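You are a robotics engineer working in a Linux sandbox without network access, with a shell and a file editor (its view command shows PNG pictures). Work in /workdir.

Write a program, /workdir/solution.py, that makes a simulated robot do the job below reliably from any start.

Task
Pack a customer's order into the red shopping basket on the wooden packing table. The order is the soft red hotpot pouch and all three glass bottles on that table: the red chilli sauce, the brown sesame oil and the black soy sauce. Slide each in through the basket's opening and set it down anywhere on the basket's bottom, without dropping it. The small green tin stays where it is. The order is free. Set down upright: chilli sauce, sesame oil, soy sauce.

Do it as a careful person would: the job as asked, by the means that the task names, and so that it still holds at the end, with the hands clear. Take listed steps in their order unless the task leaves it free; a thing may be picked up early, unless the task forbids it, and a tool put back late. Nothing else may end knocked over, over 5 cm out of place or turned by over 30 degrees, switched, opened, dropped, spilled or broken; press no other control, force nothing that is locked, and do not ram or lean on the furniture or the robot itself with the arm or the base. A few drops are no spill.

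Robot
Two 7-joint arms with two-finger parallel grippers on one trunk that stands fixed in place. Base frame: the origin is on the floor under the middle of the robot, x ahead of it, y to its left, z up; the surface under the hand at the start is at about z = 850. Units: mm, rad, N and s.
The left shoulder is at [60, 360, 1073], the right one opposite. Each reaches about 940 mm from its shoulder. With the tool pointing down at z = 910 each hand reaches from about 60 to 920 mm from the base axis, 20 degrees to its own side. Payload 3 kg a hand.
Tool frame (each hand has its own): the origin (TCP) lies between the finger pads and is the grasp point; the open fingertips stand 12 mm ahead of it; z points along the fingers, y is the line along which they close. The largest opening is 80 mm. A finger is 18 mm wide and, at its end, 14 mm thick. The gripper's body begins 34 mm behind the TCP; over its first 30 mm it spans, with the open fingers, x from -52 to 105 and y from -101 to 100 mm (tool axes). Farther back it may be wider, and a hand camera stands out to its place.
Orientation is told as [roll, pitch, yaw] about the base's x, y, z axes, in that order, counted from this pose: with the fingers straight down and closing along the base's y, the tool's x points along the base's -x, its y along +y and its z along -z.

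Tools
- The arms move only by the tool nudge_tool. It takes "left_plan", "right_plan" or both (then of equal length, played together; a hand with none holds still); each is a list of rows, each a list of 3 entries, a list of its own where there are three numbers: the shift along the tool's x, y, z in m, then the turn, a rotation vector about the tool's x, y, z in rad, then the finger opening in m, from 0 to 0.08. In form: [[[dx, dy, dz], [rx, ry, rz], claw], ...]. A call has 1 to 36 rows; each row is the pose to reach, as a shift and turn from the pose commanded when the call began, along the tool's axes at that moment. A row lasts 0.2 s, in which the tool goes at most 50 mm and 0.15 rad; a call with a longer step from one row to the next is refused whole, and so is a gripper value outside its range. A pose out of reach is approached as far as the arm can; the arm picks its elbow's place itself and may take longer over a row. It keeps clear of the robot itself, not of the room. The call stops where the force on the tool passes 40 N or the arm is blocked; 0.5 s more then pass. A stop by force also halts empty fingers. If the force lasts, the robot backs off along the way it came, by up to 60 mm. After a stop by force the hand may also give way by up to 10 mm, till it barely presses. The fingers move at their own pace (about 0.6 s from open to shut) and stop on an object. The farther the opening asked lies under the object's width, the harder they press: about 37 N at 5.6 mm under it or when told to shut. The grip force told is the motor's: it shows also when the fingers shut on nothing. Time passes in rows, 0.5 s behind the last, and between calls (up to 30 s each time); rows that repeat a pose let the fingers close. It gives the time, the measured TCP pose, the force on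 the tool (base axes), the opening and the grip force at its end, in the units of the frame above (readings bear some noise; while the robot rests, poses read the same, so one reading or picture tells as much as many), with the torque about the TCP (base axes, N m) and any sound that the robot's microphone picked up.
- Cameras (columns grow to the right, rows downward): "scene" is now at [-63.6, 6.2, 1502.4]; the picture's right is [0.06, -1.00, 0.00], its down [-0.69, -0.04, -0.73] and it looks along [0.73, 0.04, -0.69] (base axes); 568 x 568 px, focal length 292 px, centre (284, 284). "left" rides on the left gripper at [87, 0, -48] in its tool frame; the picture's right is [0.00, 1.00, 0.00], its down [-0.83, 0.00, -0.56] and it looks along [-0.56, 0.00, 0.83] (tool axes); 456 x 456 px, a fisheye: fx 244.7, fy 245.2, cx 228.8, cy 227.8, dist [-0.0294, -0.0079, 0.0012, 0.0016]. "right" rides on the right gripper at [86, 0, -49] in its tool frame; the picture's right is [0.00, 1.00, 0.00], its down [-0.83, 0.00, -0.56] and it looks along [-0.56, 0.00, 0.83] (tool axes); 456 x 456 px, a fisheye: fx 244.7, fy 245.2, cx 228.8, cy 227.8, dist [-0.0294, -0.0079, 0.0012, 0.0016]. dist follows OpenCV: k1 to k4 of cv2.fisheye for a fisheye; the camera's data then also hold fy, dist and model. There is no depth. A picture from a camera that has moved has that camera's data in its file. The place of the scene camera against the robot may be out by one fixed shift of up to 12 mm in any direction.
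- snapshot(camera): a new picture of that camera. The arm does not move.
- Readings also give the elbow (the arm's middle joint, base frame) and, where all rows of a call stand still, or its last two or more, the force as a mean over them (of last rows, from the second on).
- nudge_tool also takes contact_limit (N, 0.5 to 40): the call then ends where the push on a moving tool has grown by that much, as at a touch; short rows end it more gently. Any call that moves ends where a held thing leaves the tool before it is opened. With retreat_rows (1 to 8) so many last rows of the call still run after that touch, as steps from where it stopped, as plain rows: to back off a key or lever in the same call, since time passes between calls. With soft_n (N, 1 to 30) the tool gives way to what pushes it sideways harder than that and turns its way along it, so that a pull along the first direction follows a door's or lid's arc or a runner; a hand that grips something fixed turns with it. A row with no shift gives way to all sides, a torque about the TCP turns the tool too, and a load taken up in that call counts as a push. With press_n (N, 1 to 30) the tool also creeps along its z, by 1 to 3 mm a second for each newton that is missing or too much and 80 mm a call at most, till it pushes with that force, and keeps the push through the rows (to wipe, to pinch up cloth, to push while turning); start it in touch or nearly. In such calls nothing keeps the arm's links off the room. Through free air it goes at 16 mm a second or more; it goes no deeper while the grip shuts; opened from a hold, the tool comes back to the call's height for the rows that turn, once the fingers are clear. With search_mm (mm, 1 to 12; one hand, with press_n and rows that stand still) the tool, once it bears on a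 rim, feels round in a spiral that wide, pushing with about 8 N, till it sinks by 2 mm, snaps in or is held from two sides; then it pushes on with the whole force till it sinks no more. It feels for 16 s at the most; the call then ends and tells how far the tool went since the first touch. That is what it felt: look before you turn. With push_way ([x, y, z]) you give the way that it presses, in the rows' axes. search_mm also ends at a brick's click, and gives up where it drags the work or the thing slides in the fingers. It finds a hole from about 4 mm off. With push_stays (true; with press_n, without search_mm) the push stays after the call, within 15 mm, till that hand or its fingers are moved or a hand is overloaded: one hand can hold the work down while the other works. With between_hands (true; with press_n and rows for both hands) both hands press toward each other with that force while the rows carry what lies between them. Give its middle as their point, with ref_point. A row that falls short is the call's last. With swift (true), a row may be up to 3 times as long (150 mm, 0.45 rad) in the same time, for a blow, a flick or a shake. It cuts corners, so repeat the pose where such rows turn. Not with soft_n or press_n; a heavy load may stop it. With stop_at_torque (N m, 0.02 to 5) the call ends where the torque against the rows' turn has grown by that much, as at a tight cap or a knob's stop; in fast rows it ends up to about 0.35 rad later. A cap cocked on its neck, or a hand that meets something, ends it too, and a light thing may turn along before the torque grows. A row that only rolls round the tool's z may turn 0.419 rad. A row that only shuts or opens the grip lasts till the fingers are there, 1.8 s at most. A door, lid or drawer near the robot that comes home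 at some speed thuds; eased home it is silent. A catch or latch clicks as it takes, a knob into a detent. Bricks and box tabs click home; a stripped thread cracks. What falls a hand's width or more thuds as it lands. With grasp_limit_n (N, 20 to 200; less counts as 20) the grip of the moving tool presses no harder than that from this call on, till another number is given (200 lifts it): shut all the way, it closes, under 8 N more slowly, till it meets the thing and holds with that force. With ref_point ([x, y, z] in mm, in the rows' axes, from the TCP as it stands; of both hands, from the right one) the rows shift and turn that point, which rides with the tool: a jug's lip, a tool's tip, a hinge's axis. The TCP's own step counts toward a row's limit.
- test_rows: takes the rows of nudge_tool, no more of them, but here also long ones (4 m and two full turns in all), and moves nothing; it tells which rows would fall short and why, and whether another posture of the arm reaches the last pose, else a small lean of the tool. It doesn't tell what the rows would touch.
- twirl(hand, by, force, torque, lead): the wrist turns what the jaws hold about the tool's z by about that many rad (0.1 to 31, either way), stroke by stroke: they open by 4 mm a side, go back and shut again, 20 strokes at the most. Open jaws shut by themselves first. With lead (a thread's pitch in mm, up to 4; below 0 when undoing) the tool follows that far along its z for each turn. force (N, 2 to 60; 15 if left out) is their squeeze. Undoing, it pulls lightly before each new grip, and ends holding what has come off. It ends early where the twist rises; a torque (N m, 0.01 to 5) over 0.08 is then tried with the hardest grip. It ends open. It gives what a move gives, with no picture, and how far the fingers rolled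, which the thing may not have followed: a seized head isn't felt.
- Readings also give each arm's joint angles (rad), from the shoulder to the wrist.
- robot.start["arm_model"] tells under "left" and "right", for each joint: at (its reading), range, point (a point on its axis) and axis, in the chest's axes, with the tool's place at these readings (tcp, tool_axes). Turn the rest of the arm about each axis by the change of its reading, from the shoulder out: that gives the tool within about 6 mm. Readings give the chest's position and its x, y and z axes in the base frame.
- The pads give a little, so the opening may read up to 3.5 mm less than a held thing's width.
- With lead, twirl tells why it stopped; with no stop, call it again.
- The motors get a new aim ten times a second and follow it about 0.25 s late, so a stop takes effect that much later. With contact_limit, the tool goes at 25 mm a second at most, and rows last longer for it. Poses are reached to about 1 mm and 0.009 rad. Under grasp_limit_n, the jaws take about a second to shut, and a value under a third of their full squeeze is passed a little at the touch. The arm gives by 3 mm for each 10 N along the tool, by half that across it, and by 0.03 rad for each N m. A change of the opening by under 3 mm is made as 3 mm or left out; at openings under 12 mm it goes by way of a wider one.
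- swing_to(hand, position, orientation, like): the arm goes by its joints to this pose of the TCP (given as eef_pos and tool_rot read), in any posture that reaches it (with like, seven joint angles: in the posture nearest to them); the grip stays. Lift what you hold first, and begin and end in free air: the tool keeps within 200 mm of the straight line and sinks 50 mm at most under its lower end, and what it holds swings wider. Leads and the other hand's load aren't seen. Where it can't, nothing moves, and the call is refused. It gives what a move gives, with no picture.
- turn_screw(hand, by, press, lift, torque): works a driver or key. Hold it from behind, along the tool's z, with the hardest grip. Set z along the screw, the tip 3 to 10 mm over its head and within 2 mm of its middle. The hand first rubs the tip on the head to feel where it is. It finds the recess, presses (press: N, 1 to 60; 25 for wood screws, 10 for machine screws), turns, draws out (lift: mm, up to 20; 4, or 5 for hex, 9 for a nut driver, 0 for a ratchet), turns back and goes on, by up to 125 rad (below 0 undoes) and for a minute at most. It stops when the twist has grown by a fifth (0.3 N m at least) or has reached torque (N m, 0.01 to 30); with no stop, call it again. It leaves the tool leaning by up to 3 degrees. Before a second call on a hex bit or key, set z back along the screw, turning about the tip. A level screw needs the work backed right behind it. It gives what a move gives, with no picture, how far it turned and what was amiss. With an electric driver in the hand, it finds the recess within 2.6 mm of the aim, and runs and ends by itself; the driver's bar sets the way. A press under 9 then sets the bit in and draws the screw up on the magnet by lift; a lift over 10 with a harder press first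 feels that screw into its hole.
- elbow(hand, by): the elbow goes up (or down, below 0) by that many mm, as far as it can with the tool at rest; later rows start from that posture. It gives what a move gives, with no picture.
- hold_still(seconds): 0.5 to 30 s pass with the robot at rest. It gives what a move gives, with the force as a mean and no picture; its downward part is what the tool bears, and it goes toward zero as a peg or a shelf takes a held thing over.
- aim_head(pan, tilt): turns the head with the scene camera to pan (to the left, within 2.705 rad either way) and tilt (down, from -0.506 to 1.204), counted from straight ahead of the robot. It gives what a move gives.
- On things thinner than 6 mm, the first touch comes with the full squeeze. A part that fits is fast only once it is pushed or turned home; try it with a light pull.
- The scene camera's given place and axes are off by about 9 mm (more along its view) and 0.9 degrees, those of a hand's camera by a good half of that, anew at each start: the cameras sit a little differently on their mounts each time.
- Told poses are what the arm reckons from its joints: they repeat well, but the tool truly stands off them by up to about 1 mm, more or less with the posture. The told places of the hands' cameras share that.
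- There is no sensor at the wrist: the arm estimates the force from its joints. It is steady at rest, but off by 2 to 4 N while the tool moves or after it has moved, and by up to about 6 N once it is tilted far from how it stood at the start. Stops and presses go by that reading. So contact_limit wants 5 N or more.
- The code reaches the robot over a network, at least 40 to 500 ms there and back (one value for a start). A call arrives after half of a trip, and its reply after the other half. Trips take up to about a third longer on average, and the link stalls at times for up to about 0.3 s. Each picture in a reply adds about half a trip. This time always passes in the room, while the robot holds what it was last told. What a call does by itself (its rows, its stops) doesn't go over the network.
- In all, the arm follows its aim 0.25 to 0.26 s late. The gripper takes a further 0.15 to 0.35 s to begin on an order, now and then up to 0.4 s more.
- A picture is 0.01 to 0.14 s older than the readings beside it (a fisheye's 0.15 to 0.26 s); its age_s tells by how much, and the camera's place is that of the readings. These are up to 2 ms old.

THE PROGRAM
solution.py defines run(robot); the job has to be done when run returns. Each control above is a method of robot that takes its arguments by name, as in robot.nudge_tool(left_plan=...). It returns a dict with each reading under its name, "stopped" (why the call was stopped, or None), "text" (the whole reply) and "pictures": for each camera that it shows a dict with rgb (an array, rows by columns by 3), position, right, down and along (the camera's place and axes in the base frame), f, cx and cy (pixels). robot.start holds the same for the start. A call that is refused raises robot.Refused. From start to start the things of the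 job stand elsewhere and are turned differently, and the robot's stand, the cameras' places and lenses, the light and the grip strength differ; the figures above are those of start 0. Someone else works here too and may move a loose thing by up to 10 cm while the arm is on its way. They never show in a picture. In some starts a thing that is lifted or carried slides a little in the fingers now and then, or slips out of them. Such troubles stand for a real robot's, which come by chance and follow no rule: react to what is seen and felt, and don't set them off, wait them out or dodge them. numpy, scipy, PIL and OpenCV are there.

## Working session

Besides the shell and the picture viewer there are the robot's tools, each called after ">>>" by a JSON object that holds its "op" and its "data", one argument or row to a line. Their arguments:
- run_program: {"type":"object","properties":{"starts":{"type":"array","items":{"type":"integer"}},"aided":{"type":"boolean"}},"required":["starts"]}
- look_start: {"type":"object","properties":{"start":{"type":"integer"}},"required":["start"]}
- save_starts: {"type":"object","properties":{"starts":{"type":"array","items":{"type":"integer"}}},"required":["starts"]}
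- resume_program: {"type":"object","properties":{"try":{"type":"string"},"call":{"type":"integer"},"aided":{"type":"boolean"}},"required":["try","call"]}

Start 0 reads:
clock: 0.0
left_eef_pos: [601.7, 287.6, 1170.5]
left_tool_rot: [0.0, 0.0, 0.0]
left_force: [0.0, 0.0, 0.0]
left_wrist_torque: [0.0, 0.0, 0.0]
left_finger_gap: 80.0
left_grasp_force: 0.1
left_joint angles: [0.089, -0.051, 0.042, 1.873, 0.002, 1.321, 0.131]
left_elbow: [125.1, 350.9, 1393.1]
right_eef_pos: [617.1, -224.7, 1150.5]
right_tool_rot: [0.002, -0.002, 0.0]
right_force: [0.0, 0.0, 0.0]
right_wrist_torque: [0.0, 0.0, 0.0]
right_finger_gap: 80.0
right_grasp_force: 0.2
right_joint angles: [0.15, 0.035, 0.089, 1.82, -0.002, 1.285, 0.241]
right_elbow: [151.0, -339.0, 1386.0]
chest position: [-0.0, 0.1, 1073.1]
chest axes: [[1.0, 0.0, 0.0], [0.0, 1.0, 0.0], [0.0, 0.0, 1.0]]
head pan, tilt: [0.061, 0.757]
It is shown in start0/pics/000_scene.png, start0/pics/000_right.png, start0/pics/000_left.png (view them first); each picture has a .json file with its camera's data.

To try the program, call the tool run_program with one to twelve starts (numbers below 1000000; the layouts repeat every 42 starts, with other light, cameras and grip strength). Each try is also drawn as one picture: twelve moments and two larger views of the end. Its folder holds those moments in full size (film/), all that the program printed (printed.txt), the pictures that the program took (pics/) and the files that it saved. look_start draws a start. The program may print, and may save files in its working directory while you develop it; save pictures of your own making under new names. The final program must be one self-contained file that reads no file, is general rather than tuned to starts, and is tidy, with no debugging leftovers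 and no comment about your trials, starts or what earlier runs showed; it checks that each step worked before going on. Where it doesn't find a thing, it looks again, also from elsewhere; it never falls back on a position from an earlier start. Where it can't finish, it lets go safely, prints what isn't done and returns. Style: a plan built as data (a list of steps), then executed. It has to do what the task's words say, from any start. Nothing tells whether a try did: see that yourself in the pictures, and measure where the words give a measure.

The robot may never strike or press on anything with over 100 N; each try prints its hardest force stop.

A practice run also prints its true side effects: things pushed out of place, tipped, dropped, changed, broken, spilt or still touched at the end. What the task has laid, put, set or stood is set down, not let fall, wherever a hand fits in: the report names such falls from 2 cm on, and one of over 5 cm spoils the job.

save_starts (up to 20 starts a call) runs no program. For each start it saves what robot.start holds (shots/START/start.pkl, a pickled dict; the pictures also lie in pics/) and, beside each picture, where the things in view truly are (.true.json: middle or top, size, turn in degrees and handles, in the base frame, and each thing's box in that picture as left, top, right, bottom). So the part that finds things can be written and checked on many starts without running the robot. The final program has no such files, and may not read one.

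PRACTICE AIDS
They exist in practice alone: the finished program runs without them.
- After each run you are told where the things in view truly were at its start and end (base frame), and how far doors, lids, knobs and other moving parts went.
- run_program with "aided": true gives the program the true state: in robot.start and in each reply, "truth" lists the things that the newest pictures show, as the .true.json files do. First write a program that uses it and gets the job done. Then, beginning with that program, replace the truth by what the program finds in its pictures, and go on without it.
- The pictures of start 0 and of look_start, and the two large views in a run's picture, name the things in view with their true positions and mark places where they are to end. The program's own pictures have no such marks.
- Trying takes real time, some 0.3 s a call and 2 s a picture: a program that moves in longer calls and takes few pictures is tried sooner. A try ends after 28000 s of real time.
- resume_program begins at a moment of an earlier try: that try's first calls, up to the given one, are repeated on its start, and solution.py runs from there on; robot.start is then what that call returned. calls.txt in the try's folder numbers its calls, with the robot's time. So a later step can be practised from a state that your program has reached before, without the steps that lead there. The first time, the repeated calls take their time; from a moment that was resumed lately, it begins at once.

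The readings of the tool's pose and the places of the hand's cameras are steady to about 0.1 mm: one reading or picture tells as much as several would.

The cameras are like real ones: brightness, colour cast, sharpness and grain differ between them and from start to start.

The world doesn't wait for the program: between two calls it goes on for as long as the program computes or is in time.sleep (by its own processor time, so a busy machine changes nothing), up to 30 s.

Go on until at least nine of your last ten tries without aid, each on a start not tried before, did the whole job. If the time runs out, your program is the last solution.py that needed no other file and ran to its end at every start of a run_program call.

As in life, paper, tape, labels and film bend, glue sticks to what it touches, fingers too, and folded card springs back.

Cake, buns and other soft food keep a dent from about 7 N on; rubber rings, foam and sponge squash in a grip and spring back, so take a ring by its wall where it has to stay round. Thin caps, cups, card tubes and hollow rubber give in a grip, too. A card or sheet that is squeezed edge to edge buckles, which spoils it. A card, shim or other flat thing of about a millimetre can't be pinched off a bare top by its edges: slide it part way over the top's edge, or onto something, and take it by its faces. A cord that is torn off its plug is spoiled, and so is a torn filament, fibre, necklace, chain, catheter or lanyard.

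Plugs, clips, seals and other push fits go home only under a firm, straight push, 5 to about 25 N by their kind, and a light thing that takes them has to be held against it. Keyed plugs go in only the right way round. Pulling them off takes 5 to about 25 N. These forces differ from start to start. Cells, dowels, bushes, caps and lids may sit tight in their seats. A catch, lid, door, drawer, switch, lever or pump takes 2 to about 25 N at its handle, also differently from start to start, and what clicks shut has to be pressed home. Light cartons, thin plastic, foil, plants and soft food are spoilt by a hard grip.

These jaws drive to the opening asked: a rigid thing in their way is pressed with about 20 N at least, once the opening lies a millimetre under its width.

```bash
cd /workdir; ls -laR . | head -50; for f in start0/pics/*.json; do echo $f; cat $f; echo; done; nproc; free -g; python3 -V; pip list 2>/dev/null
```

```text
.:
total 16
drwxr-xr-x  4 agent agent 4096 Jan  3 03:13 .
drwxr-xr-x 22 root  root  4096 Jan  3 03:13 ..
drwxr-xr-x  2 agent agent 4096 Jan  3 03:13 pics
drwxr-xr-x  3 agent agent 4096 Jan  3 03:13 start0

./pics:
total 8
drwxr-xr-x 2 agent agent 4096 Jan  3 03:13 .
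drwxr-xr-x 4 agent agent 4096 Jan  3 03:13 ..

./start0:
total 12
drwxr-xr-x 3 agent agent 4096 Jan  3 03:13 .
drwxr-xr-x 4 agent agent 4096 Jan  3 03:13 ..
drwxr-xr-x 2 agent agent 4096 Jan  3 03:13 pics

./start0/pics:
total 1084
drwxr-xr-x 2 agent agent   4096 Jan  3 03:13 .
drwxr-xr-x 3 agent agent   4096 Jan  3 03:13 ..
-rw-r--r-- 1 agent agent    269 Jan  1  1970 000_left.json
-rw-r--r-- 1 agent agent 269212 Jan  1  1970 000_left.png
-rw-r--r-- 1 agent agent    271 Jan  1  1970 000_right.json
-rw-r--r-- 1 agent agent 324280 Jan  1  1970 000_right.png
-rw-r--r-- 1 agent agent    194 Jan  1  1970 000_scene.json
-rw-r--r-- 1 agent agent 488752 Jan  1  1970 000_scene.png
start0/pics/000_left.json
{"position": [514.9, 287.2, 1217.9], "right": [-0.0002, 1.0, 0.0003], "down": [0.827, -0.0001, 0.5623], "along": [0.5623, 0.0003, -0.827], "f": 244.7, "cx": 228.8, "cy": 227.8, "fy": 245.2, "dist": [-0.0294, -0.0079, 0.0012, 0.0016], "model": "fisheye", "age_s": 0.217}
start0/pics/000_right.json
{"position": [530.8, -224.6, 1199.6], "right": [0.0003, 1.0, 0.0015], "down": [0.8263, -0.0011, 0.5633], "along": [0.5633, 0.0011, -0.8263], "f": 244.7, "cx": 228.8, "cy": 227.8, "fy": 245.2, "dist": [-0.0294, -0.0079, 0.0012, 0.0016], "model": "fisheye", "age_s": 0.196}
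start0/pics/000_scene.json
{"position": [-63.6, 6.2, 1502.4], "right": [0.0616, -0.9981, 0.0], "down": [-0.6854, -0.0423, -0.7269], "along": [0.7255, 0.0448, -0.6868], "f": 292.3, "cx": 284.0, "cy": 284.0, "age_s": 0.047}
2
               total        used        free      shared  buff/cache   available
Mem:               3           0           3           0           0           3
Swap:              0           0           0
Python 3.13.15
```

View /workdir/start0/pics/000_scene.png

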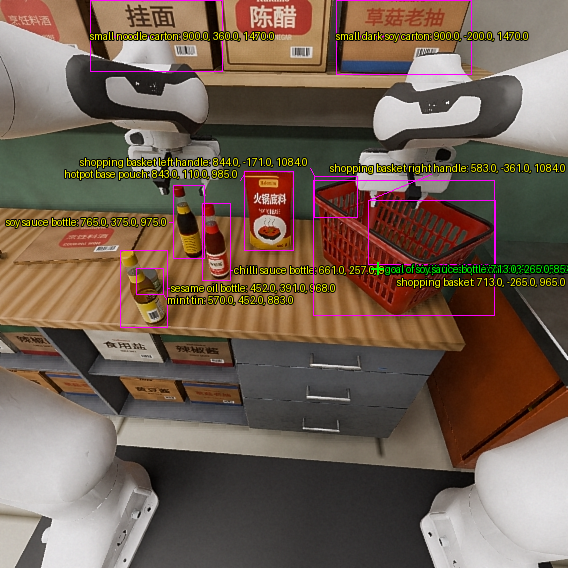

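View /workdir/start0/pics/000_right.png

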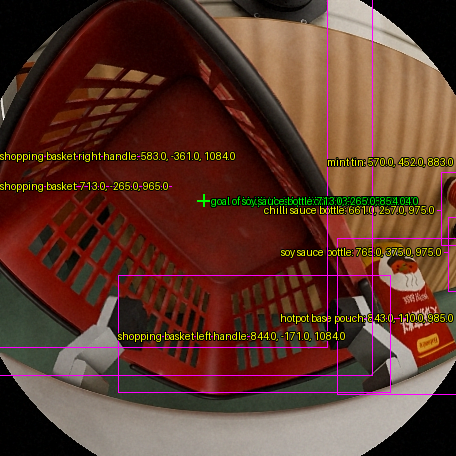

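View /workdir/start0/pics/000_left.png

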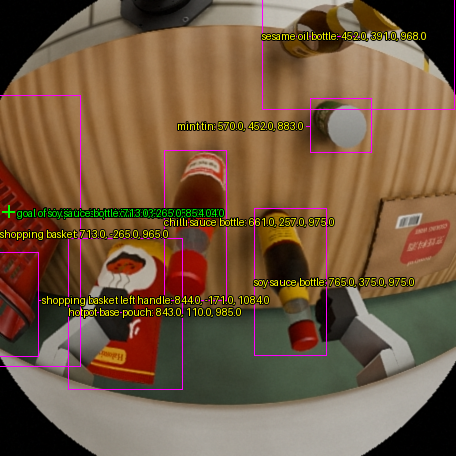

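>>> {"op": "save_starts", "data": {
  "starts": [0,1,2,3,4,5,6,7,8,9,10,11,12,13,14,15,16,17,18,19]
}}

```text
shots/0: start.pkl, pics/000_scene.true.json, pics/000_right.true.json, pics/000_left.true.json
shots/1: start.pkl, pics/000_scene.true.json, pics/000_right.true.json, pics/000_left.true.json
shots/2: start.pkl, pics/000_scene.true.json, pics/000_right.true.json, pics/000_left.true.json
shots/3: start.pkl, pics/000_scene.true.json, pics/000_right.true.json, pics/000_left.true.json
shots/4: start.pkl, pics/000_scene.true.json, pics/000_right.true.json, pics/000_left.true.json
shots/5: start.pkl, pics/000_scene.true.json, pics/000_right.true.json, pics/000_left.true.json
shots/6: start.pkl, pics/000_scene.true.json, pics/000_right.true.json, pics/000_left.true.json
shots/7: start.pkl, pics/000_scene.true.json, pics/000_right.true.json, pics/000_left.true.json
shots/8: start.pkl, pics/000_scene.true.json, pics/000_right.true.json, pics/000_left.true.json
shots/9: start.pkl, pics/000_scene.true.json, pics/000_right.true.json, pics/000_left.true.json
shots/10: start.pkl, pics/000_scene.true.json, pics/000_right.true.json, pics/000_left.true.json
shots/11: start.pkl, pics/000_scene.true.json, pics/000_right.true.json, pics/000_left.true.json
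shots/12: start.pkl, pics/000_scene.true.json, pics/000_right.true.json, pics/000_left.true.json
shots/13: start.pkl, pics/000_scene.true.json, pics/000_right.true.json, pics/000_left.true.json
shots/14: start.pkl, pics/000_scene.true.json, pics/000_right.true.json, pics/000_left.true.json
shots/15: start.pkl, pics/000_scene.true.json, pics/000_right.true.json, pics/000_left.true.json
shots/16: start.pkl, pics/000_scene.true.json, pics/000_right.true.json, pics/000_left.true.json
shots/17: start.pkl, pics/000_scene.true.json, pics/000_right.true.json, pics/000_left.true.json
shots/18: start.pkl, pics/000_scene.true.json, pics/000_right.true.json, pics/000_left.true.json
shots/19: start.pkl, pics/000_scene.true.json, pics/000_right.true.json, pics/000_left.true.json
```

```bash
cd /workdir; ls shots shots/0 shots/0/pics; cat shots/0/pics/*scene.true.json; python3 -c "
import numpy, scipy, cv2, PIL; print(numpy.__version__, scipy.__version__, cv2.__version__, PIL.__version__)"; python3 -c "import torch" ; python3 -c "import sklearn"; python3 -c "import matplotlib"; which gcc g++ cc
```

```text
shots:
0
1
10
11
12
13
14
15
16
17
18
19
2
3
4
5
6
7
8
9

shots/0:
pics
start.pkl

shots/0/pics:
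000_left.json
000_left.png
000_left.true.json
000_right.json
000_right.png
000_right.true.json
000_scene.json
000_scene.png
000_scene.true.json
{"time_s": 0.0, "things": [{"name": "chilli sauce bottle", "centre": [661.0, 257.0, 975.0], "size": [62.0, 59.0, 250.0], "yaw": -90.0, "tilt": 0, "foot_top_z": [850.0, 1100.0], "box": [202, 203, 230, 280]}, {"name": "basket", "top": [713.0, -265.0, 854.0], "size": [332.0, 202.0], "yaw": -144.0}, {"name": "sesame oil bottle", "centre": [452.0, 391.0, 968.0], "size": [56.0, 53.0, 235.0], "yaw": 90.0, "tilt": 0, "foot_top_z": [850.0, 1085.0], "box": [120, 250, 167, 327]}, {"name": "hotpot base pouch", "centre": [843.0, 110.0, 985.0], "size": [155.0, 74.0, 270.0], "yaw": -92.0, "tilt": 0, "foot_top_z": [850.0, 1120.0], "box": [244, 171, 293, 250]}, {"name": "soy sauce bottle", "centre": [765.0, 375.0, 975.0], "size": [64.0, 61.0, 250.0], "yaw": 176.0, "tilt": 0, "foot_top_z": [850.0, 1100.0], "box": [173, 185, 204, 258]}, {"name": "shopping basket right handle", "centre": [583.0, -361.0, 1084.0], "handles": [[544.0, -388.0, 1084.0]], "moves": "turns", "axis": [0.59, -0.81, 0.0], "pivot": [681.0, -289.0, 1084.0], "now": 90.0, "shut_open": [90.0, -12.0], "box": [368, 200, 495, 264]}, {"name": "shopping basket", "centre": [713.0, -265.0, 965.0], "size": [430.0, 300.0, 230.0], "yaw": -144.0, "tilt": 0, "foot_top_z": [850.0, 1080.0], "box": [313, 180, 494, 315]}, {"name": "shopping basket left handle", "centre": [844.0, -171.0, 1084.0], "handles": [[882.0, -142.0, 1084.0]], "moves": "turns", "axis": [-0.59, 0.81, 0.0], "pivot": [745.0, -241.0, 1084.0], "now": 90.0, "shut_open": [90.0, -12.0], "box": [314, 176, 357, 217]}, {"name": "mint tin", "centre": [570.0, 452.0, 883.0], "size": [60.0, 57.0, 66.0], "yaw": 0.0, "tilt": 0, "foot_top_z":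 [850.0, 916.0], "box": [136, 268, 163, 294]}, {"name": "small dark soy carton", "centre": [900.0, -200.0, 1470.0], "size": [250.0, 200.0, 180.0], "yaw": -91.0, "tilt": 0, "foot_top_z": [1380.0, 1560.0], "box": [336, 0, 471, 74]}, {"name": "small noodle carton", "centre": [900.0, 360.0, 1470.0], "size": [250.0, 200.0, 180.0], "yaw": -86.0, "tilt": 0, "foot_top_z": [1380.0, 1560.0], "box": [90, 0, 222, 71]}]}2.3.5 1.16.1 4.12.0 12.3.0Traceback (most recent call last):
  File "<string>", line 1, in <module>
    import torch
ModuleNotFoundError: No module named 'torch'
Traceback (most recent call last):
  File "<string>", line 1, in <module>
    import sklearn
ModuleNotFoundError: No module named 'sklearn'
Traceback (most recent call last):
  File "<string>", line 1, in <module>
    import matplotlib
ModuleNotFoundError: No module named 'matplotlib'
which: no gcc in (/usr/local/sbin:/usr/local/bin:/usr/sbin:/usr/bin:/sbin:/bin)
which: no g++ in (/usr/local/sbin:/usr/local/bin:/usr/sbin:/usr/bin:/sbin:/bin)
which: no cc in (/usr/local/sbin:/usr/local/bin:/usr/sbin:/usr/bin:/sbin:/bin)
```

```bash
cd /workdir; cat > show.py <<'E'
import json,pickle,sys,glob,numpy as np
for s in range(20):
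    th={}
    for c in ['scene','left','right']:
        for t in json.load(open(f'shots/{s}/pics/000_{c}.true.json'))['things']: th[t['name']]=t
    st=pickle.load(open(f'shots/{s}/start.pkl','rb'))
    print('---',s, st['left_eef_pos'],st['right_eef_pos'],st['left_tool_rot'],st['chest position'],st['head pan, tilt'])
    for n,t in sorted(th.items()):
        print('   ',n,t.get('centre',t.get('top')),t.get('size'),t.get('yaw'),t.get('now',''),t.get('foot_top_z',''))
E
python3 show.py; python3 -c "
import pickle
s=pickle.load(open('/workdir/shots/0/start.pkl','rb'))
for k,v in s.items():
    if k=='pictures':
        for c,p in v.items(): print(c,{a:(b if a!='rgb' else b.shape) for a,b in p.items()})
    else: print(k,repr(v))
"
```

```text
--- 0 [601.7, 287.6, 1170.5] [617.1, -224.7, 1150.5] [0.0, 0.0, 0.0] [-0.0, 0.1, 1073.1] [0.061, 0.757]
    basket [713.0, -265.0, 854.0] [332.0, 202.0] -144.0  
    chilli sauce bottle [661.0, 257.0, 975.0] [62.0, 59.0, 250.0] -90.0  [850.0, 1100.0]
    hotpot base pouch [843.0, 110.0, 985.0] [155.0, 74.0, 270.0] -92.0  [850.0, 1120.0]
    mint tin [570.0, 452.0, 883.0] [60.0, 57.0, 66.0] 0.0  [850.0, 916.0]
    sesame oil bottle [452.0, 391.0, 968.0] [56.0, 53.0, 235.0] 90.0  [850.0, 1085.0]
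    shopping basket [713.0, -265.0, 965.0] [430.0, 300.0, 230.0] -144.0  [850.0, 1080.0]
    shopping basket left handle [844.0, -171.0, 1084.0] None None 90.0 
    shopping basket right handle [583.0, -361.0, 1084.0] None None 90.0 
    small dark soy carton [900.0, -200.0, 1470.0] [250.0, 200.0, 180.0] -91.0  [1380.0, 1560.0]
    small noodle carton [900.0, 360.0, 1470.0] [250.0, 200.0, 180.0] -86.0  [1380.0, 1560.0]
    soy sauce bottle [765.0, 375.0, 975.0] [64.0, 61.0, 250.0] 176.0  [850.0, 1100.0]
--- 1 [504.1, 296.6, 1153.6] [549.3, -115.0, 1142.1] [0.0, 0.0, 0.002] [-0.1, -0.1, 1073.1] [0.016, 0.572]
    basket [688.0, -176.0, 854.0] [332.0, 202.0] -45.0  
    chilli sauce bottle [564.0, 223.0, 975.0] [62.0, 59.0, 250.0] 179.0  [850.0, 1100.0]
    hotpot base pouch [890.0, 150.0, 985.0] [155.0, 74.0, 270.0] 0.0  [850.0, 1120.0]
    mint tin [710.0, 450.0, 883.0] [60.0, 57.0, 66.0] 0.0  [850.0, 916.0]
    packing table third bay top drawer [596.0, -171.0, 706.0] None None 0.0 
    sesame oil bottle [513.0, 343.0, 968.0] [56.0, 53.0, 235.0] 91.0  [850.0, 1085.0]
    shopping basket [688.0, -176.0, 965.0] [430.0, 300.0, 230.0] -45.0  [850.0, 1080.0]
    shopping basket left handle [575.0, -60.0, 1084.0] None None 90.0 
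    shopping basket right handle [803.0, -290.0, 1084.0] None None 90.0 
    soy sauce bottle [897.0, 414.0, 975.0] [64.0, 61.0, 250.0] -10.0  [850.0, 1100.0]
--- 2 [499.5, 206.6, 1159.8] [478.1, -214.0, 1226.9] [0.0, 0.0, 0.002] [0.2, -0.1, 1073.0] [0.044, 0.831]
    basket [634.0, -303.0, 854.0] [332.0, 202.0] 166.0  
    chilli sauce bottle [512.0, 71.0, 975.0] [62.0, 59.0, 250.0] 0.0  [850.0, 1100.0]
    hotpot base pouch [675.0, 221.0, 985.0] [155.0, 74.0, 270.0] 2.0  [850.0, 1120.0]
    mint tin [520.0, 506.0, 883.0] [60.0, 57.0, 66.0] 0.0  [850.0, 916.0]
    sesame oil bottle [607.0, 460.0, 968.0] [56.0, 53.0, 235.0] -7.0  [850.0, 1085.0]
    shopping basket [634.0, -303.0, 965.0] [430.0, 300.0, 230.0] 166.0  [850.0, 1080.0]
    shopping basket left handle [791.0, -344.0, 1084.0] None None 90.0 
    shopping basket right handle [477.0, -264.0, 1084.0] None None 90.0 
    small dark soy carton [850.0, -250.0, 1470.0] [250.0, 200.0, 180.0] -91.0  [1380.0, 1560.0]
    soy sauce bottle [708.0, 386.0, 975.0] [64.0, 61.0, 250.0] -21.0  [850.0, 1100.0]
--- 3 [550.3, 378.2, 1119.9] [511.9, -181.7, 1156.7] [0.0, 0.0, 0.0] [-0.1, 0.0, 1073.0] [0.155, 0.581]
    basket [680.0, -255.0, 854.0] [332.0, 202.0] 64.0  
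    chilli sauce bottle [520.0, 255.0, 975.0] [62.0, 59.0, 250.0] 0.0  [850.0, 1100.0]
    hotpot base pouch [684.0, 219.0, 985.0] [155.0, 74.0, 270.0] -180.0  [850.0, 1120.0]
    mint tin [520.0, 555.0, 883.0] [60.0, 57.0, 66.0] 0.0  [850.0, 916.0]
    sesame oil bottle [427.0, 536.0, 968.0] [56.0, 53.0, 235.0] 90.0  [850.0, 1085.0]
    shopping basket [680.0, -255.0, 965.0] [430.0, 300.0, 230.0] 64.0  [850.0, 1080.0]
    shopping basket left handle [609.0, -400.0, 1084.0] None None 90.0 
    shopping basket right handle [749.0, -109.0, 1084.0] None None 90.0 
    soy sauce bottle [697.0, 437.0, 975.0] [64.0, 61.0, 250.0] 70.0  [850.0, 1100.0]
--- 4 [660.3, 192.0, 1173.2] [592.4, -247.1, 1164.7] [0.0, -0.002, 0.0] [-0.2, -0.1, 1073.1] [-0.185, 0.719]
    basket [679.0, -307.0, 854.0] [332.0, 202.0] -77.0  
    chilli sauce bottle [771.0, 84.0, 975.0] [62.0, 59.0, 250.0] -89.0  [850.0, 1100.0]
    hotpot base pouch [950.0, 148.0, 985.0] [155.0, 74.0, 270.0] 1.0  [850.0, 1120.0]
    mint tin [719.0, 450.0, 883.0] [60.0, 57.0, 66.0] 0.0  [850.0, 916.0]
    sesame oil bottle [799.0, 197.0, 968.0] [56.0, 53.0, 235.0] -87.0  [850.0, 1085.0]
    shopping basket [679.0, -307.0, 965.0] [430.0, 300.0, 230.0] -77.0  [850.0, 1080.0]
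    shopping basket left handle [643.0, -149.0, 1084.0] None None 90.0 
    shopping basket right handle [717.0, -464.0, 1084.0] None None 90.0 
    small dark soy carton [900.0, -250.0, 1470.0] [250.0, 200.0, 180.0] -91.0  [1380.0, 1560.0]
    small noodle carton [900.0, 310.0, 1470.0] [250.0, 200.0, 180.0] -86.0  [1380.0, 1560.0]
    small vinegar carton [900.0, 30.0, 1470.0] [250.0, 200.0, 180.0] -91.0  [1380.0, 1560.0]
    soy sauce bottle [943.0, 250.0, 975.0] [64.0, 61.0, 250.0] -177.0  [850.0, 1100.0]
--- 5 [551.1, 285.3, 1128.5] [627.8, -219.3, 1147.3] [0.0, 0.0, 0.0] [-0.2, 0.1, 1073.1] [0.075, 0.613]
    basket [716.0, -242.0, 854.0] [332.0, 202.0] 83.0  
    chilli sauce bottle [570.0, 128.0, 975.0] [62.0, 59.0, 250.0] 0.0  [850.0, 1100.0]
    hotpot base pouch [783.0, 187.0, 985.0] [155.0, 74.0, 270.0] -179.0  [850.0, 1120.0]
    mint tin [570.0, 428.0, 883.0] [60.0, 57.0, 66.0] 0.0  [850.0, 916.0]
    sesame oil bottle [490.0, 361.0, 968.0] [56.0, 53.0, 235.0] -172.0  [850.0, 1085.0]
    shopping basket [716.0, -242.0, 965.0] [430.0, 300.0, 230.0] 83.0  [850.0, 1080.0]
    shopping basket left handle [696.0, -403.0, 1084.0] None None 90.0 
    shopping basket right handle [734.0, -81.0, 1084.0] None None 90.0 
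    small dark soy carton [900.0, -200.0, 1470.0] [250.0, 200.0, 180.0] -91.0  [1380.0, 1560.0]
    soy sauce bottle [623.0, 232.0, 975.0] [64.0, 61.0, 250.0] -163.0  [850.0, 1100.0]
--- 6 [495.1, 379.0, 1158.4] [536.6, -122.0, 1209.4] [0.0, 0.0, 0.0] [0.1, 0.2, 1072.8] [0.223, 0.44]
    chilli sauce bottle [747.0, 200.0, 975.0] [62.0, 59.0, 250.0] 0.0  [850.0, 1100.0]
    hotpot base pouch [938.0, 224.0, 985.0] [155.0, 74.0, 270.0] 178.0  [850.0, 1120.0]
    mint tin [747.0, 500.0, 883.0] [60.0, 57.0, 66.0] 0.0  [850.0, 916.0]
    sesame oil bottle [622.0, 533.0, 968.0] [56.0, 53.0, 235.0] 3.0  [850.0, 1085.0]
    shopping basket [755.0, -113.0, 965.0] [430.0, 300.0, 230.0] 113.0  [850.0, 1080.0]
    shopping basket left handle [817.0, -263.0, 1084.0] None None 90.0 
    shopping basket right handle [691.0, 36.0, 1084.0] None None 90.0 
    soy sauce bottle [882.0, 402.0, 975.0] [64.0, 61.0, 250.0] 106.0  [850.0, 1100.0]
--- 7 [528.6, 258.7, 1213.9] [543.7, -280.2, 1178.4] [-0.002, 0.0, 0.002] [0.2, 0.0, 1072.9] [-0.031, 0.801]
    basket [727.0, -305.0, 854.0] [332.0, 202.0] 103.0  
    chilli sauce bottle [570.0, 53.0, 975.0] [62.0, 59.0, 250.0] 0.0  [850.0, 1100.0]
    hotpot base pouch [690.0, 132.0, 985.0] [155.0, 74.0, 270.0] 88.0  [850.0, 1120.0]
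    mint tin [570.0, 353.0, 883.0] [60.0, 57.0, 66.0] 0.0  [850.0, 916.0]
    sesame oil bottle [655.0, 376.0, 968.0] [56.0, 53.0, 235.0] 4.0  [850.0, 1085.0]
    shopping basket [727.0, -305.0, 965.0] [430.0, 300.0, 230.0] 103.0  [850.0, 1080.0]
    shopping basket left handle [762.0, -463.0, 1084.0] None None 90.0 
    shopping basket right handle [690.0, -148.0, 1084.0] None None 90.0 
    soy sauce bottle [806.0, 342.0, 975.0] [64.0, 61.0, 250.0] -12.0  [850.0, 1100.0]
--- 8 [517.4, 202.4, 1208.2] [570.4, -268.7, 1178.2] [0.0, 0.0, -0.003] [-0.2, 0.1, 1073.2] [-0.03, 0.71]
    basket [703.0, -258.0, 854.0] [332.0, 202.0] -127.0  
    chilli sauce bottle [572.0, 112.0, 975.0] [62.0, 59.0, 250.0] -177.0  [850.0, 1100.0]
    hotpot base pouch [737.0, 200.0, 985.0] [155.0, 74.0, 270.0] 0.0  [850.0, 1120.0]
    mint tin [557.0, 500.0, 883.0] [60.0, 57.0, 66.0] 0.0  [850.0, 916.0]
    sesame oil bottle [412.0, 177.0, 968.0] [56.0, 53.0, 235.0] 86.0  [850.0, 1085.0]
    shopping basket [703.0, -258.0, 965.0] [430.0, 300.0, 230.0] -127.0  [850.0, 1080.0]
    shopping basket left handle [801.0, -129.0, 1084.0] None None 90.0 
    shopping basket right handle [607.0, -388.0, 1084.0] None None 90.0 
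    small dark soy carton [850.0, -200.0, 1470.0] [250.0, 200.0, 180.0] -91.0  [1380.0, 1560.0]
    small vinegar carton [850.0, 80.0, 1470.0] [250.0, 200.0, 180.0] -91.0  [1380.0, 1560.0]
    soy sauce bottle [715.0, 325.0, 975.0] [64.0, 61.0, 250.0] 2.0  [850.0, 1100.0]
--- 9 [563.6, 144.2, 1200.0] [505.2, -340.4, 1156.8] [0.0, 0.0, 0.0] [-0.1, 0.0, 1072.9] [-0.246, 0.614]
    basket [653.0, -348.0, 854.0] [332.0, 202.0] 6.0  
    chilli sauce bottle [630.0, -84.0, 975.0] [62.0, 59.0, 250.0] 90.0  [850.0, 1100.0]
    hotpot base pouch [750.0, -62.0, 985.0] [155.0, 74.0, 270.0] 0.0  [850.0, 1120.0]
    mint tin [570.0, 238.0, 883.0] [60.0, 57.0, 66.0] 0.0  [850.0, 916.0]
    sesame oil bottle [760.0, 21.0, 968.0] [56.0, 53.0, 235.0] -180.0  [850.0, 1085.0]
    shopping basket [653.0, -348.0, 965.0] [430.0, 300.0, 230.0] 6.0  [850.0, 1080.0]
    shopping basket left handle [492.0, -365.0, 1084.0] None None 90.0 
    shopping basket right handle [814.0, -329.0, 1084.0] None None 90.0 
    small noodle carton [900.0, 260.0, 1470.0] [250.0, 200.0, 180.0] -86.0  [1380.0, 1560.0]
    soy sauce bottle [737.0, 110.0, 975.0] [64.0, 61.0, 250.0] 24.0  [850.0, 1100.0]
--- 10 [480.6, 207.1, 1135.4] [610.1, -232.1, 1216.1] [0.0, 0.0, 0.0] [0.2, -0.0, 1073.1] [-0.03, 0.674]
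    basket [619.0, -268.0, 854.0] [332.0, 202.0] -142.0  
    chilli sauce bottle [452.0, 319.0, 975.0] [62.0, 59.0, 250.0] 88.0  [850.0, 1100.0]
    hotpot base pouch [712.0, 139.0, 985.0] [155.0, 74.0, 270.0] 0.0  [850.0, 1120.0]
    mint tin [454.0, 450.0, 883.0] [60.0, 57.0, 66.0] 0.0  [850.0, 916.0]
    sesame oil bottle [501.0, 223.0, 968.0] [56.0, 53.0, 235.0] 89.0  [850.0, 1085.0]
    shopping basket [619.0, -268.0, 965.0] [430.0, 300.0, 230.0] -142.0  [850.0, 1080.0]
    shopping basket left handle [747.0, -169.0, 1084.0] None None 90.0 
    shopping basket right handle [493.0, -369.0, 1084.0] None None 90.0 
    small dark soy carton [850.0, -250.0, 1470.0] [250.0, 200.0, 180.0] -91.0  [1380.0, 1560.0]
    small vinegar carton [850.0, 30.0, 1470.0] [250.0, 200.0, 180.0] -91.0  [1380.0, 1560.0]
    soy sauce bottle [589.0, 299.0, 975.0] [64.0, 61.0, 250.0] -162.0  [850.0, 1100.0]
--- 11 [467.0, 254.1, 1148.1] [611.1, -319.5, 1123.5] [0.0, 0.0, 0.002] [0.1, 0.1, 1073.1] [0.077, 0.737]
    basket [746.0, -266.0, 854.0] [332.0, 202.0] -7.0  
    chilli sauce bottle [708.0, 208.0, 975.0] [62.0, 59.0, 250.0] -90.0  [850.0, 1100.0]
    hotpot base pouch [800.0, 124.0, 985.0] [155.0, 74.0, 270.0] 0.0  [850.0, 1120.0]
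    mint tin [620.0, 424.0, 883.0] [60.0, 57.0, 66.0] 0.0  [850.0, 916.0]
    sesame oil bottle [558.0, 272.0, 968.0] [56.0, 53.0, 235.0] 2.0  [850.0, 1085.0]
    shopping basket [746.0, -266.0, 965.0] [430.0, 300.0, 230.0] -7.0  [850.0, 1080.0]
    shopping basket left handle [586.0, -244.0, 1084.0] None None 90.0 
    shopping basket right handle [907.0, -285.0, 1084.0] None None 90.0 
    soy sauce bottle [740.0, 398.0, 975.0] [64.0, 61.0, 250.0] 113.0  [850.0, 1100.0]
--- 12 [531.2, 255.8, 1131.0] [587.3, -188.6, 1226.0] [0.0, 0.0, 0.0] [0.1, 0.1, 1072.9] [0.03, 0.517]
    basket [709.0, -278.0, 854.0] [332.0, 202.0] 46.0  
    chilli sauce bottle [605.0, 44.0, 975.0] [62.0, 59.0, 250.0] -90.0  [850.0, 1100.0]
    hotpot base pouch [685.0, 203.0, 985.0] [155.0, 74.0, 270.0] 2.0  [850.0, 1120.0]
    mint tin [533.0, 400.0, 883.0] [60.0, 57.0, 66.0] 0.0  [850.0, 916.0]
    sesame oil bottle [621.0, 414.0, 968.0] [56.0, 53.0, 235.0] 7.0  [850.0, 1085.0]
    shopping basket [709.0, -278.0, 965.0] [430.0, 300.0, 230.0] 46.0  [850.0, 1080.0]
    shopping basket left handle [595.0, -393.0, 1084.0] None None 90.0 
    shopping basket right handle [821.0, -161.0, 1084.0] None None 90.0 
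    small dark soy carton [900.0, -300.0, 1470.0] [250.0, 200.0, 180.0] -91.0  [1380.0, 1560.0]
    small vinegar carton [900.0, -20.0, 1470.0] [250.0, 200.0, 180.0] -91.0  [1380.0, 1560.0]
    soy sauce bottle [819.0, 248.0, 975.0] [64.0, 61.0, 250.0] -112.0  [850.0, 1100.0]
--- 13 [608.2, 285.6, 1156.3] [591.0, -236.8, 1123.6] [0.0, 0.0, 0.0] [0.1, 0.0, 1073.2] [0.003, 0.681]
    basket [661.0, -237.0, 854.0] [332.0, 202.0] 23.0  
    chilli sauce bottle [520.0, 95.0, 975.0] [62.0, 59.0, 250.0] 0.0  [850.0, 1100.0]
    hotpot base pouch [783.0, 196.0, 985.0] [155.0, 74.0, 270.0] -89.0  [850.0, 1120.0]
    mint tin [520.0, 395.0, 883.0] [60.0, 57.0, 66.0] 0.0  [850.0, 916.0]
    packing table third bay top drawer [546.0, -171.0, 706.0] None None 0.0 
    sesame oil bottle [433.0, 103.0, 968.0] [56.0, 53.0, 235.0] -94.0  [850.0, 1085.0]
    shopping basket [661.0, -237.0, 965.0] [430.0, 300.0, 230.0] 23.0  [850.0, 1080.0]
    shopping basket left handle [512.0, -300.0, 1084.0] None None 90.0 
    shopping basket right handle [809.0, -172.0, 1084.0] None None 90.0 
    small dark soy carton [850.0, -250.0, 1470.0] [250.0, 200.0, 180.0] -91.0  [1380.0, 1560.0]
    small noodle carton [850.0, 310.0, 1470.0] [250.0, 200.0, 180.0] -86.0  [1380.0, 1560.0]
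    soy sauce bottle [612.0, 289.0, 975.0] [64.0, 61.0, 250.0] 179.0  [850.0, 1100.0]
--- 14 [465.0, 342.2, 1183.1] [566.5, -37.4, 1196.8] [0.0, -0.003, 0.0] [0.1, 0.1, 1073.0] [0.082, 0.538]
    basket [670.0, -62.0, 854.0] [332.0, 202.0] 77.0  
    chilli sauce bottle [501.0, 340.0, 975.0] [62.0, 59.0, 250.0] -89.0  [850.0, 1100.0]
    hotpot base pouch [650.0, 312.0, 985.0] [155.0, 74.0, 270.0] -91.0  [850.0, 1120.0]
    mint tin [520.0, 579.0, 883.0] [60.0, 57.0, 66.0] 0.0  [850.0, 916.0]
    sesame oil bottle [500.0, 267.0, 968.0] [56.0, 53.0, 235.0] -88.0  [850.0, 1085.0]
    shopping basket [670.0, -62.0, 965.0] [430.0, 300.0, 230.0] 77.0  [850.0, 1080.0]
    shopping basket left handle [632.0, -219.0, 1084.0] None None 90.0 
    shopping basket right handle [706.0, 96.0, 1084.0] None None 90.0 
    small dark soy carton [850.0, -250.0, 1470.0] [250.0, 200.0, 180.0] -91.0  [1380.0, 1560.0]
    small vinegar carton [850.0, 30.0, 1470.0] [250.0, 200.0, 180.0] -91.0  [1380.0, 1560.0]
    soy sauce bottle [743.0, 470.0, 975.0] [64.0, 61.0, 250.0] 89.0  [850.0, 1100.0]
--- 15 [469.4, 230.9, 1190.4] [494.3, -156.6, 1137.4] [0.0, 0.0, 0.0] [-0.1, 0.2, 1073.0] [-0.044, 0.593]
    basket [583.0, -282.0, 854.0] [332.0, 202.0] -102.0  
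    chilli sauce bottle [569.0, 150.0, 975.0] [62.0, 59.0, 250.0] 0.0  [850.0, 1100.0]
    hotpot base pouch [749.0, 150.0, 985.0] [155.0, 74.0, 270.0] 0.0  [850.0, 1120.0]
    mint tin [569.0, 450.0, 883.0] [60.0, 57.0, 66.0] 0.0  [850.0, 916.0]
    packing table third bay top drawer [546.0, -171.0, 706.0] None None 0.0 
    sesame oil bottle [493.0, 292.0, 968.0] [56.0, 53.0, 235.0] 177.0  [850.0, 1085.0]
    shopping basket [583.0, -282.0, 965.0] [430.0, 300.0, 230.0] -102.0  [850.0, 1080.0]
    shopping basket left handle [618.0, -124.0, 1084.0] None None 90.0 
    shopping basket right handle [550.0, -441.0, 1084.0] None None 90.0 
    soy sauce bottle [697.0, 366.0, 975.0] [64.0, 61.0, 250.0] -109.0  [850.0, 1100.0]
--- 16 [602.0, 185.8, 1145.6] [604.1, -293.8, 1123.0] [0.0, 0.0, 0.0] [0.1, -0.1, 1073.1] [0.002, 0.691]
    basket [692.0, -307.0, 854.0] [332.0, 202.0] -35.0  
    chilli sauce bottle [577.0, 15.0, 975.0] [62.0, 59.0, 250.0] 0.0  [850.0, 1100.0]
    hotpot base pouch [700.0, 21.0, 985.0] [155.0, 74.0, 270.0] 0.0  [850.0, 1120.0]
    mint tin [520.0, 321.0, 883.0] [60.0, 57.0, 66.0] 0.0  [850.0, 916.0]
    packing table third bay top drawer [546.0, -171.0, 706.0] None None 0.0 
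    sesame oil bottle [655.0, 296.0, 968.0] [56.0, 53.0, 235.0] 11.0  [850.0, 1085.0]
    shopping basket [692.0, -307.0, 965.0] [430.0, 300.0, 230.0] -35.0  [850.0, 1080.0]
    shopping basket left handle [560.0, -213.0, 1084.0] None None 90.0 
    shopping basket right handle [825.0, -399.0, 1084.0] None None 90.0 
    small dark soy carton [850.0, -250.0, 1470.0] [250.0, 200.0, 180.0] -91.0  [1380.0, 1560.0]
    small noodle carton [850.0, 310.0, 1470.0] [250.0, 200.0, 180.0] -86.0  [1380.0, 1560.0]
    small vinegar carton [850.0, 30.0, 1470.0] [250.0, 200.0, 180.0] -91.0  [1380.0, 1560.0]
    soy sauce bottle [605.0, 409.0, 975.0] [64.0, 61.0, 250.0] 90.0  [850.0, 1100.0]
--- 17 [588.6, 277.4, 1171.1] [512.1, -136.9, 1208.6] [-0.002, 0.0, -0.002] [-0.2, 0.0, 1073.0] [-0.061, 0.602]
    basket [619.0, -248.0, 854.0] [332.0, 202.0] 52.0  
    chilli sauce bottle [515.0, 144.0, 975.0] [62.0, 59.0, 250.0] -2.0  [850.0, 1100.0]
    hotpot base pouch [842.0, 354.0, 985.0] [155.0, 74.0, 270.0] 0.0  [850.0, 1120.0]
    mint tin [709.0, 450.0, 883.0] [60.0, 57.0, 66.0] 0.0  [850.0, 916.0]
    sesame oil bottle [653.0, 288.0, 968.0] [56.0, 53.0, 235.0] -5.0  [850.0, 1085.0]
    shopping basket [619.0, -248.0, 965.0] [430.0, 300.0, 230.0] 52.0  [850.0, 1080.0]
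    shopping basket left handle [519.0, -375.0, 1084.0] None None 90.0 
    shopping basket right handle [717.0, -119.0, 1084.0] None None 90.0 
    small noodle carton [900.0, 310.0, 1470.0] [250.0, 200.0, 180.0] -86.0  [1380.0, 1560.0]
    soy sauce bottle [755.0, 183.0, 975.0] [64.0, 61.0, 250.0] 21.0  [850.0, 1100.0]
--- 18 [605.7, 61.2, 1201.1] [428.8, -379.3, 1192.6] [0.0, 0.0, -0.002] [0.1, 0.0, 1073.0] [-0.304, 0.646]
    basket [655.0, -369.0, 854.0] [332.0, 202.0] -179.0  
    chilli sauce bottle [547.0, -4.0, 975.0] [62.0, 59.0, 250.0] 87.0  [850.0, 1100.0]
    hotpot base pouch [700.0, -6.0, 985.0] [155.0, 74.0, 270.0] 0.0  [850.0, 1120.0]
    mint tin [520.0, 294.0, 883.0] [60.0, 57.0, 66.0] 0.0  [850.0, 916.0]
    sesame oil bottle [693.0, 73.0, 968.0] [56.0, 53.0, 235.0] 95.0  [850.0, 1085.0]
    shopping basket [655.0, -369.0, 965.0] [430.0, 300.0, 230.0] -179.0  [850.0, 1080.0]
    shopping basket left handle [817.0, -367.0, 1084.0] None None 90.0 
    shopping basket right handle [493.0, -374.0, 1084.0] None None 90.0 
    small noodle carton [850.0, 310.0, 1470.0] [250.0, 200.0, 180.0] -86.0  [1380.0, 1560.0]
    small vinegar carton [850.0, 30.0, 1470.0] [250.0, 200.0, 180.0] -91.0  [1380.0, 1560.0]
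    soy sauce bottle [449.0, 86.0, 975.0] [64.0, 61.0, 250.0] 69.0  [850.0, 1100.0]
--- 19 [489.2, 257.5, 1146.2] [594.7, -188.6, 1195.0] [0.0, 0.0, 0.0] [0.0, 0.0, 1073.2] [0.038, 0.7]
    basket [610.0, -264.0, 854.0] [332.0, 202.0] 89.0  
    chilli sauce bottle [543.0, 150.0, 975.0] [62.0, 59.0, 250.0] 0.0  [850.0, 1100.0]
    hotpot base pouch [723.0, 150.0, 985.0] [155.0, 74.0, 270.0] 0.0  [850.0, 1120.0]
    mint tin [543.0, 450.0, 883.0] [60.0, 57.0, 66.0] 0.0  [850.0, 916.0]
    sesame oil bottle [581.0, 237.0, 968.0] [56.0, 53.0, 235.0] 3.0  [850.0, 1085.0]
    shopping basket [610.0, -264.0, 965.0] [430.0, 300.0, 230.0] 89.0  [850.0, 1080.0]
    shopping basket left handle [605.0, -426.0, 1084.0] None None 90.0 
    shopping basket right handle [613.0, -102.0, 1084.0] None None 90.0 
    soy sauce bottle [698.0, 354.0, 975.0] [64.0, 61.0, 250.0] 78.0  [850.0, 1100.0]
stopped None
text 'clock: 0.0\nleft_eef_pos: [601.7, 287.6, 1170.5]\nleft_tool_rot: [0.0, 0.0, 0.0]\nleft_force: [0.0, 0.0, 0.0]\nleft_wrist_torque: [0.0, 0.0, 0.0]\nleft_finger_gap: 80.0\nleft_grasp_force: 0.1\nleft_joint angles: [0.089, -0.051, 0.042, 1.873, 0.002, 1.321, 0.131]\nleft_elbow: [125.1, 350.9, 1393.1]\nright_eef_pos: [617.1, -224.7, 1150.5]\nright_tool_rot: [0.002, -0.002, 0.0]\nright_force: [0.0, 0.0, 0.0]\nright_wrist_torque: [0.0, 0.0, 0.0]\nright_finger_gap: 80.0\nright_grasp_force: 0.2\nright_joint angles: [0.15, 0.035, 0.089, 1.82, -0.002, 1.285, 0.241]\nright_elbow: [151.0, -339.0, 1386.0]\nchest position: [-0.0, 0.1, 1073.1]\nchest axes: [[1.0, 0.0, 0.0], [0.0, 1.0, 0.0], [0.0, 0.0, 1.0]]\nhead pan, tilt: [0.061, 0.757]'
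clock 0.0
left_eef_pos [601.7, 287.6, 1170.5]
left_tool_rot [0.0, 0.0, 0.0]
left_force [0.0, 0.0, 0.0]
left_wrist_torque [0.0, 0.0, 0.0]
left_finger_gap 80.0
left_grasp_force 0.1
left_joint angles [0.089, -0.051, 0.042, 1.873, 0.002, 1.321, 0.131]
left_elbow [125.1, 350.9, 1393.1]
right_eef_pos [617.1, -224.7, 1150.5]
right_tool_rot [0.002, -0.002, 0.0]
right_force [0.0, 0.0, 0.0]
right_wrist_torque [0.0, 0.0, 0.0]
right_finger_gap 80.0
right_grasp_force 0.2
right_joint angles [0.15, 0.035, 0.089, 1.82, -0.002, 1.285, 0.241]
right_elbow [151.0, -339.0, 1386.0]
chest position [-0.0, 0.1, 1073.1]
chest axes [[1.0, 0.0, 0.0], [0.0, 1.0, 0.0], [0.0, 0.0, 1.0]]
head pan, tilt [0.061, 0.757]
scene {'position': array([ -63.6,    6.2, 1502.4]), 'right': array([ 0.0616, -0.9981,  0.    ]), 'down': array([-0.6854, -0.0423, -0.7269]), 'along': array([ 0.7255,  0.0448, -0.6868]), 'f': 292.3, 'cx': 284.0, 'cy': 284.0, 'age_s': 0.047, 'rgb': (568, 568, 3)}
right {'position': array([ 530.8, -224.6, 1199.6]), 'right': array([3.0e-04, 1.0e+00, 1.5e-03]), 'down': array([ 0.8263, -0.0011,  0.5633]), 'along': array([ 0.5633,  0.0011, -0.8263]), 'f': 244.7, 'cx': 228.8, 'cy': 227.8, 'fy': 245.2, 'dist': array([-0.0294, -0.0079,  0.0012,  0.0016]), 'model': 'fisheye', 'age_s': 0.196, 'rgb': (456, 456, 3)}
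left {'position': array([ 514.9,  287.2, 1217.9]), 'right': array([-2.e-04,  1.e+00,  3.e-04]), 'down': array([ 8.270e-01, -1.000e-04,  5.623e-01]), 'along': array([ 5.623e-01,  3.000e-04, -8.270e-01]), 'f': 244.7, 'cx': 228.8, 'cy': 227.8, 'fy': 245.2, 'dist': array([-0.0294, -0.0079,  0.0012,  0.0016]), 'model': 'fisheye', 'age_s': 0.217, 'rgb': (456, 456, 3)}
arm_model {'left': {'at': [0.08954, -0.05149, 0.04224, 1.87291, 0.00244, 1.32052, 0.13125], 'range': [[-2.86234, 2.86234], [-1.72788, 1.72788], [-2.86234, 2.86234], [0.10472, 3.03687], [-2.86234, 2.86234], [-0.57596, 3.12414], [-3.64774, 2.07694]], 'point': [[60.0, 360.0, 0.0], [60.0, 360.0, 0.0], [43.8, 361.5, 315.6], [125.5, 350.6, 319.8], [514.6, 299.1, 304.4], [514.6, 299.1, 304.4], [601.7, 287.6, 197.4]], 'axis': [[0.0, 0.0, -1.0], [0.0895, 0.996, 0.0], [0.0512, -0.0046, -0.9987], [0.1314, 0.9913, 0.0022], [-0.9604, 0.1267, 0.2482], [0.1308, 0.9914, -0.0001], [0.0004, 0.0001, 1.0]], 'slides': [False, False, False, False, False, False, False], 'tcp': [601.7, 287.6, 97.4], 'tool_axes': [[-1.0, -0.0002, 0.0004], [-0.0002, 1.0, -0.0001], [-0.0004, -0.0001, -1.0]]}, 'right': {'at': [0.14975, 0.03456, 0.08971, 1.82073, -0.00227, 1.28509, 0.24016], 'range': [[-2.86234, 2.86234], [-1.72788, 1.72788], [-2.86234, 2.86234], [0.10472, 3.03687], [-2.86234, 2.86234], [-0.57596, 3.12414], [-3.64774, 2.07694]], 'point': [[60.0, -360.0, 0.0], [60.0, -360.0, 0.0], [70.8, -358.4, 315.8], [150.9, -338.8, 313.0], [531.4, -245.8, 284.4], [531.4, -245.8, 284.4], [617.0, -224.8, 177.5]], 'axis': [[0.0, 0.0, 1.0], [-0.1491, 0.9888, 0.0], [0.0342, 0.0052, 0.9994], [-0.2371, 0.9715, 0.0031], [0.9322, 0.2284, -0.2806], [-0.2378, 0.9713, 0.0009], [0.001, 0.0011, -1.0]], 'slides': [False, False, False, False, False, False, False], 'tcp':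 [617.1, -224.7, 77.5], 'tool_axes': [[-1.0, 0.0001, -0.001], [0.0001, 1.0, 0.0011], [0.001, 0.0011, -1.0]]}}
```

```bash
cd /workdir; mkdir -p v; python3 -c "
from PIL import Image
for k in range(0,20,6):
    im=Image.new('RGB',(568*3,568*2))
    for i in range(6):
        if k+i<20: im.paste(Image.open(f'shots/{k+i}/pics/000_scene.png'),(568*(i%3),568*(i//3)))
    im.save(f'v/m{k}.png')
"
```

```text
(no output)
```

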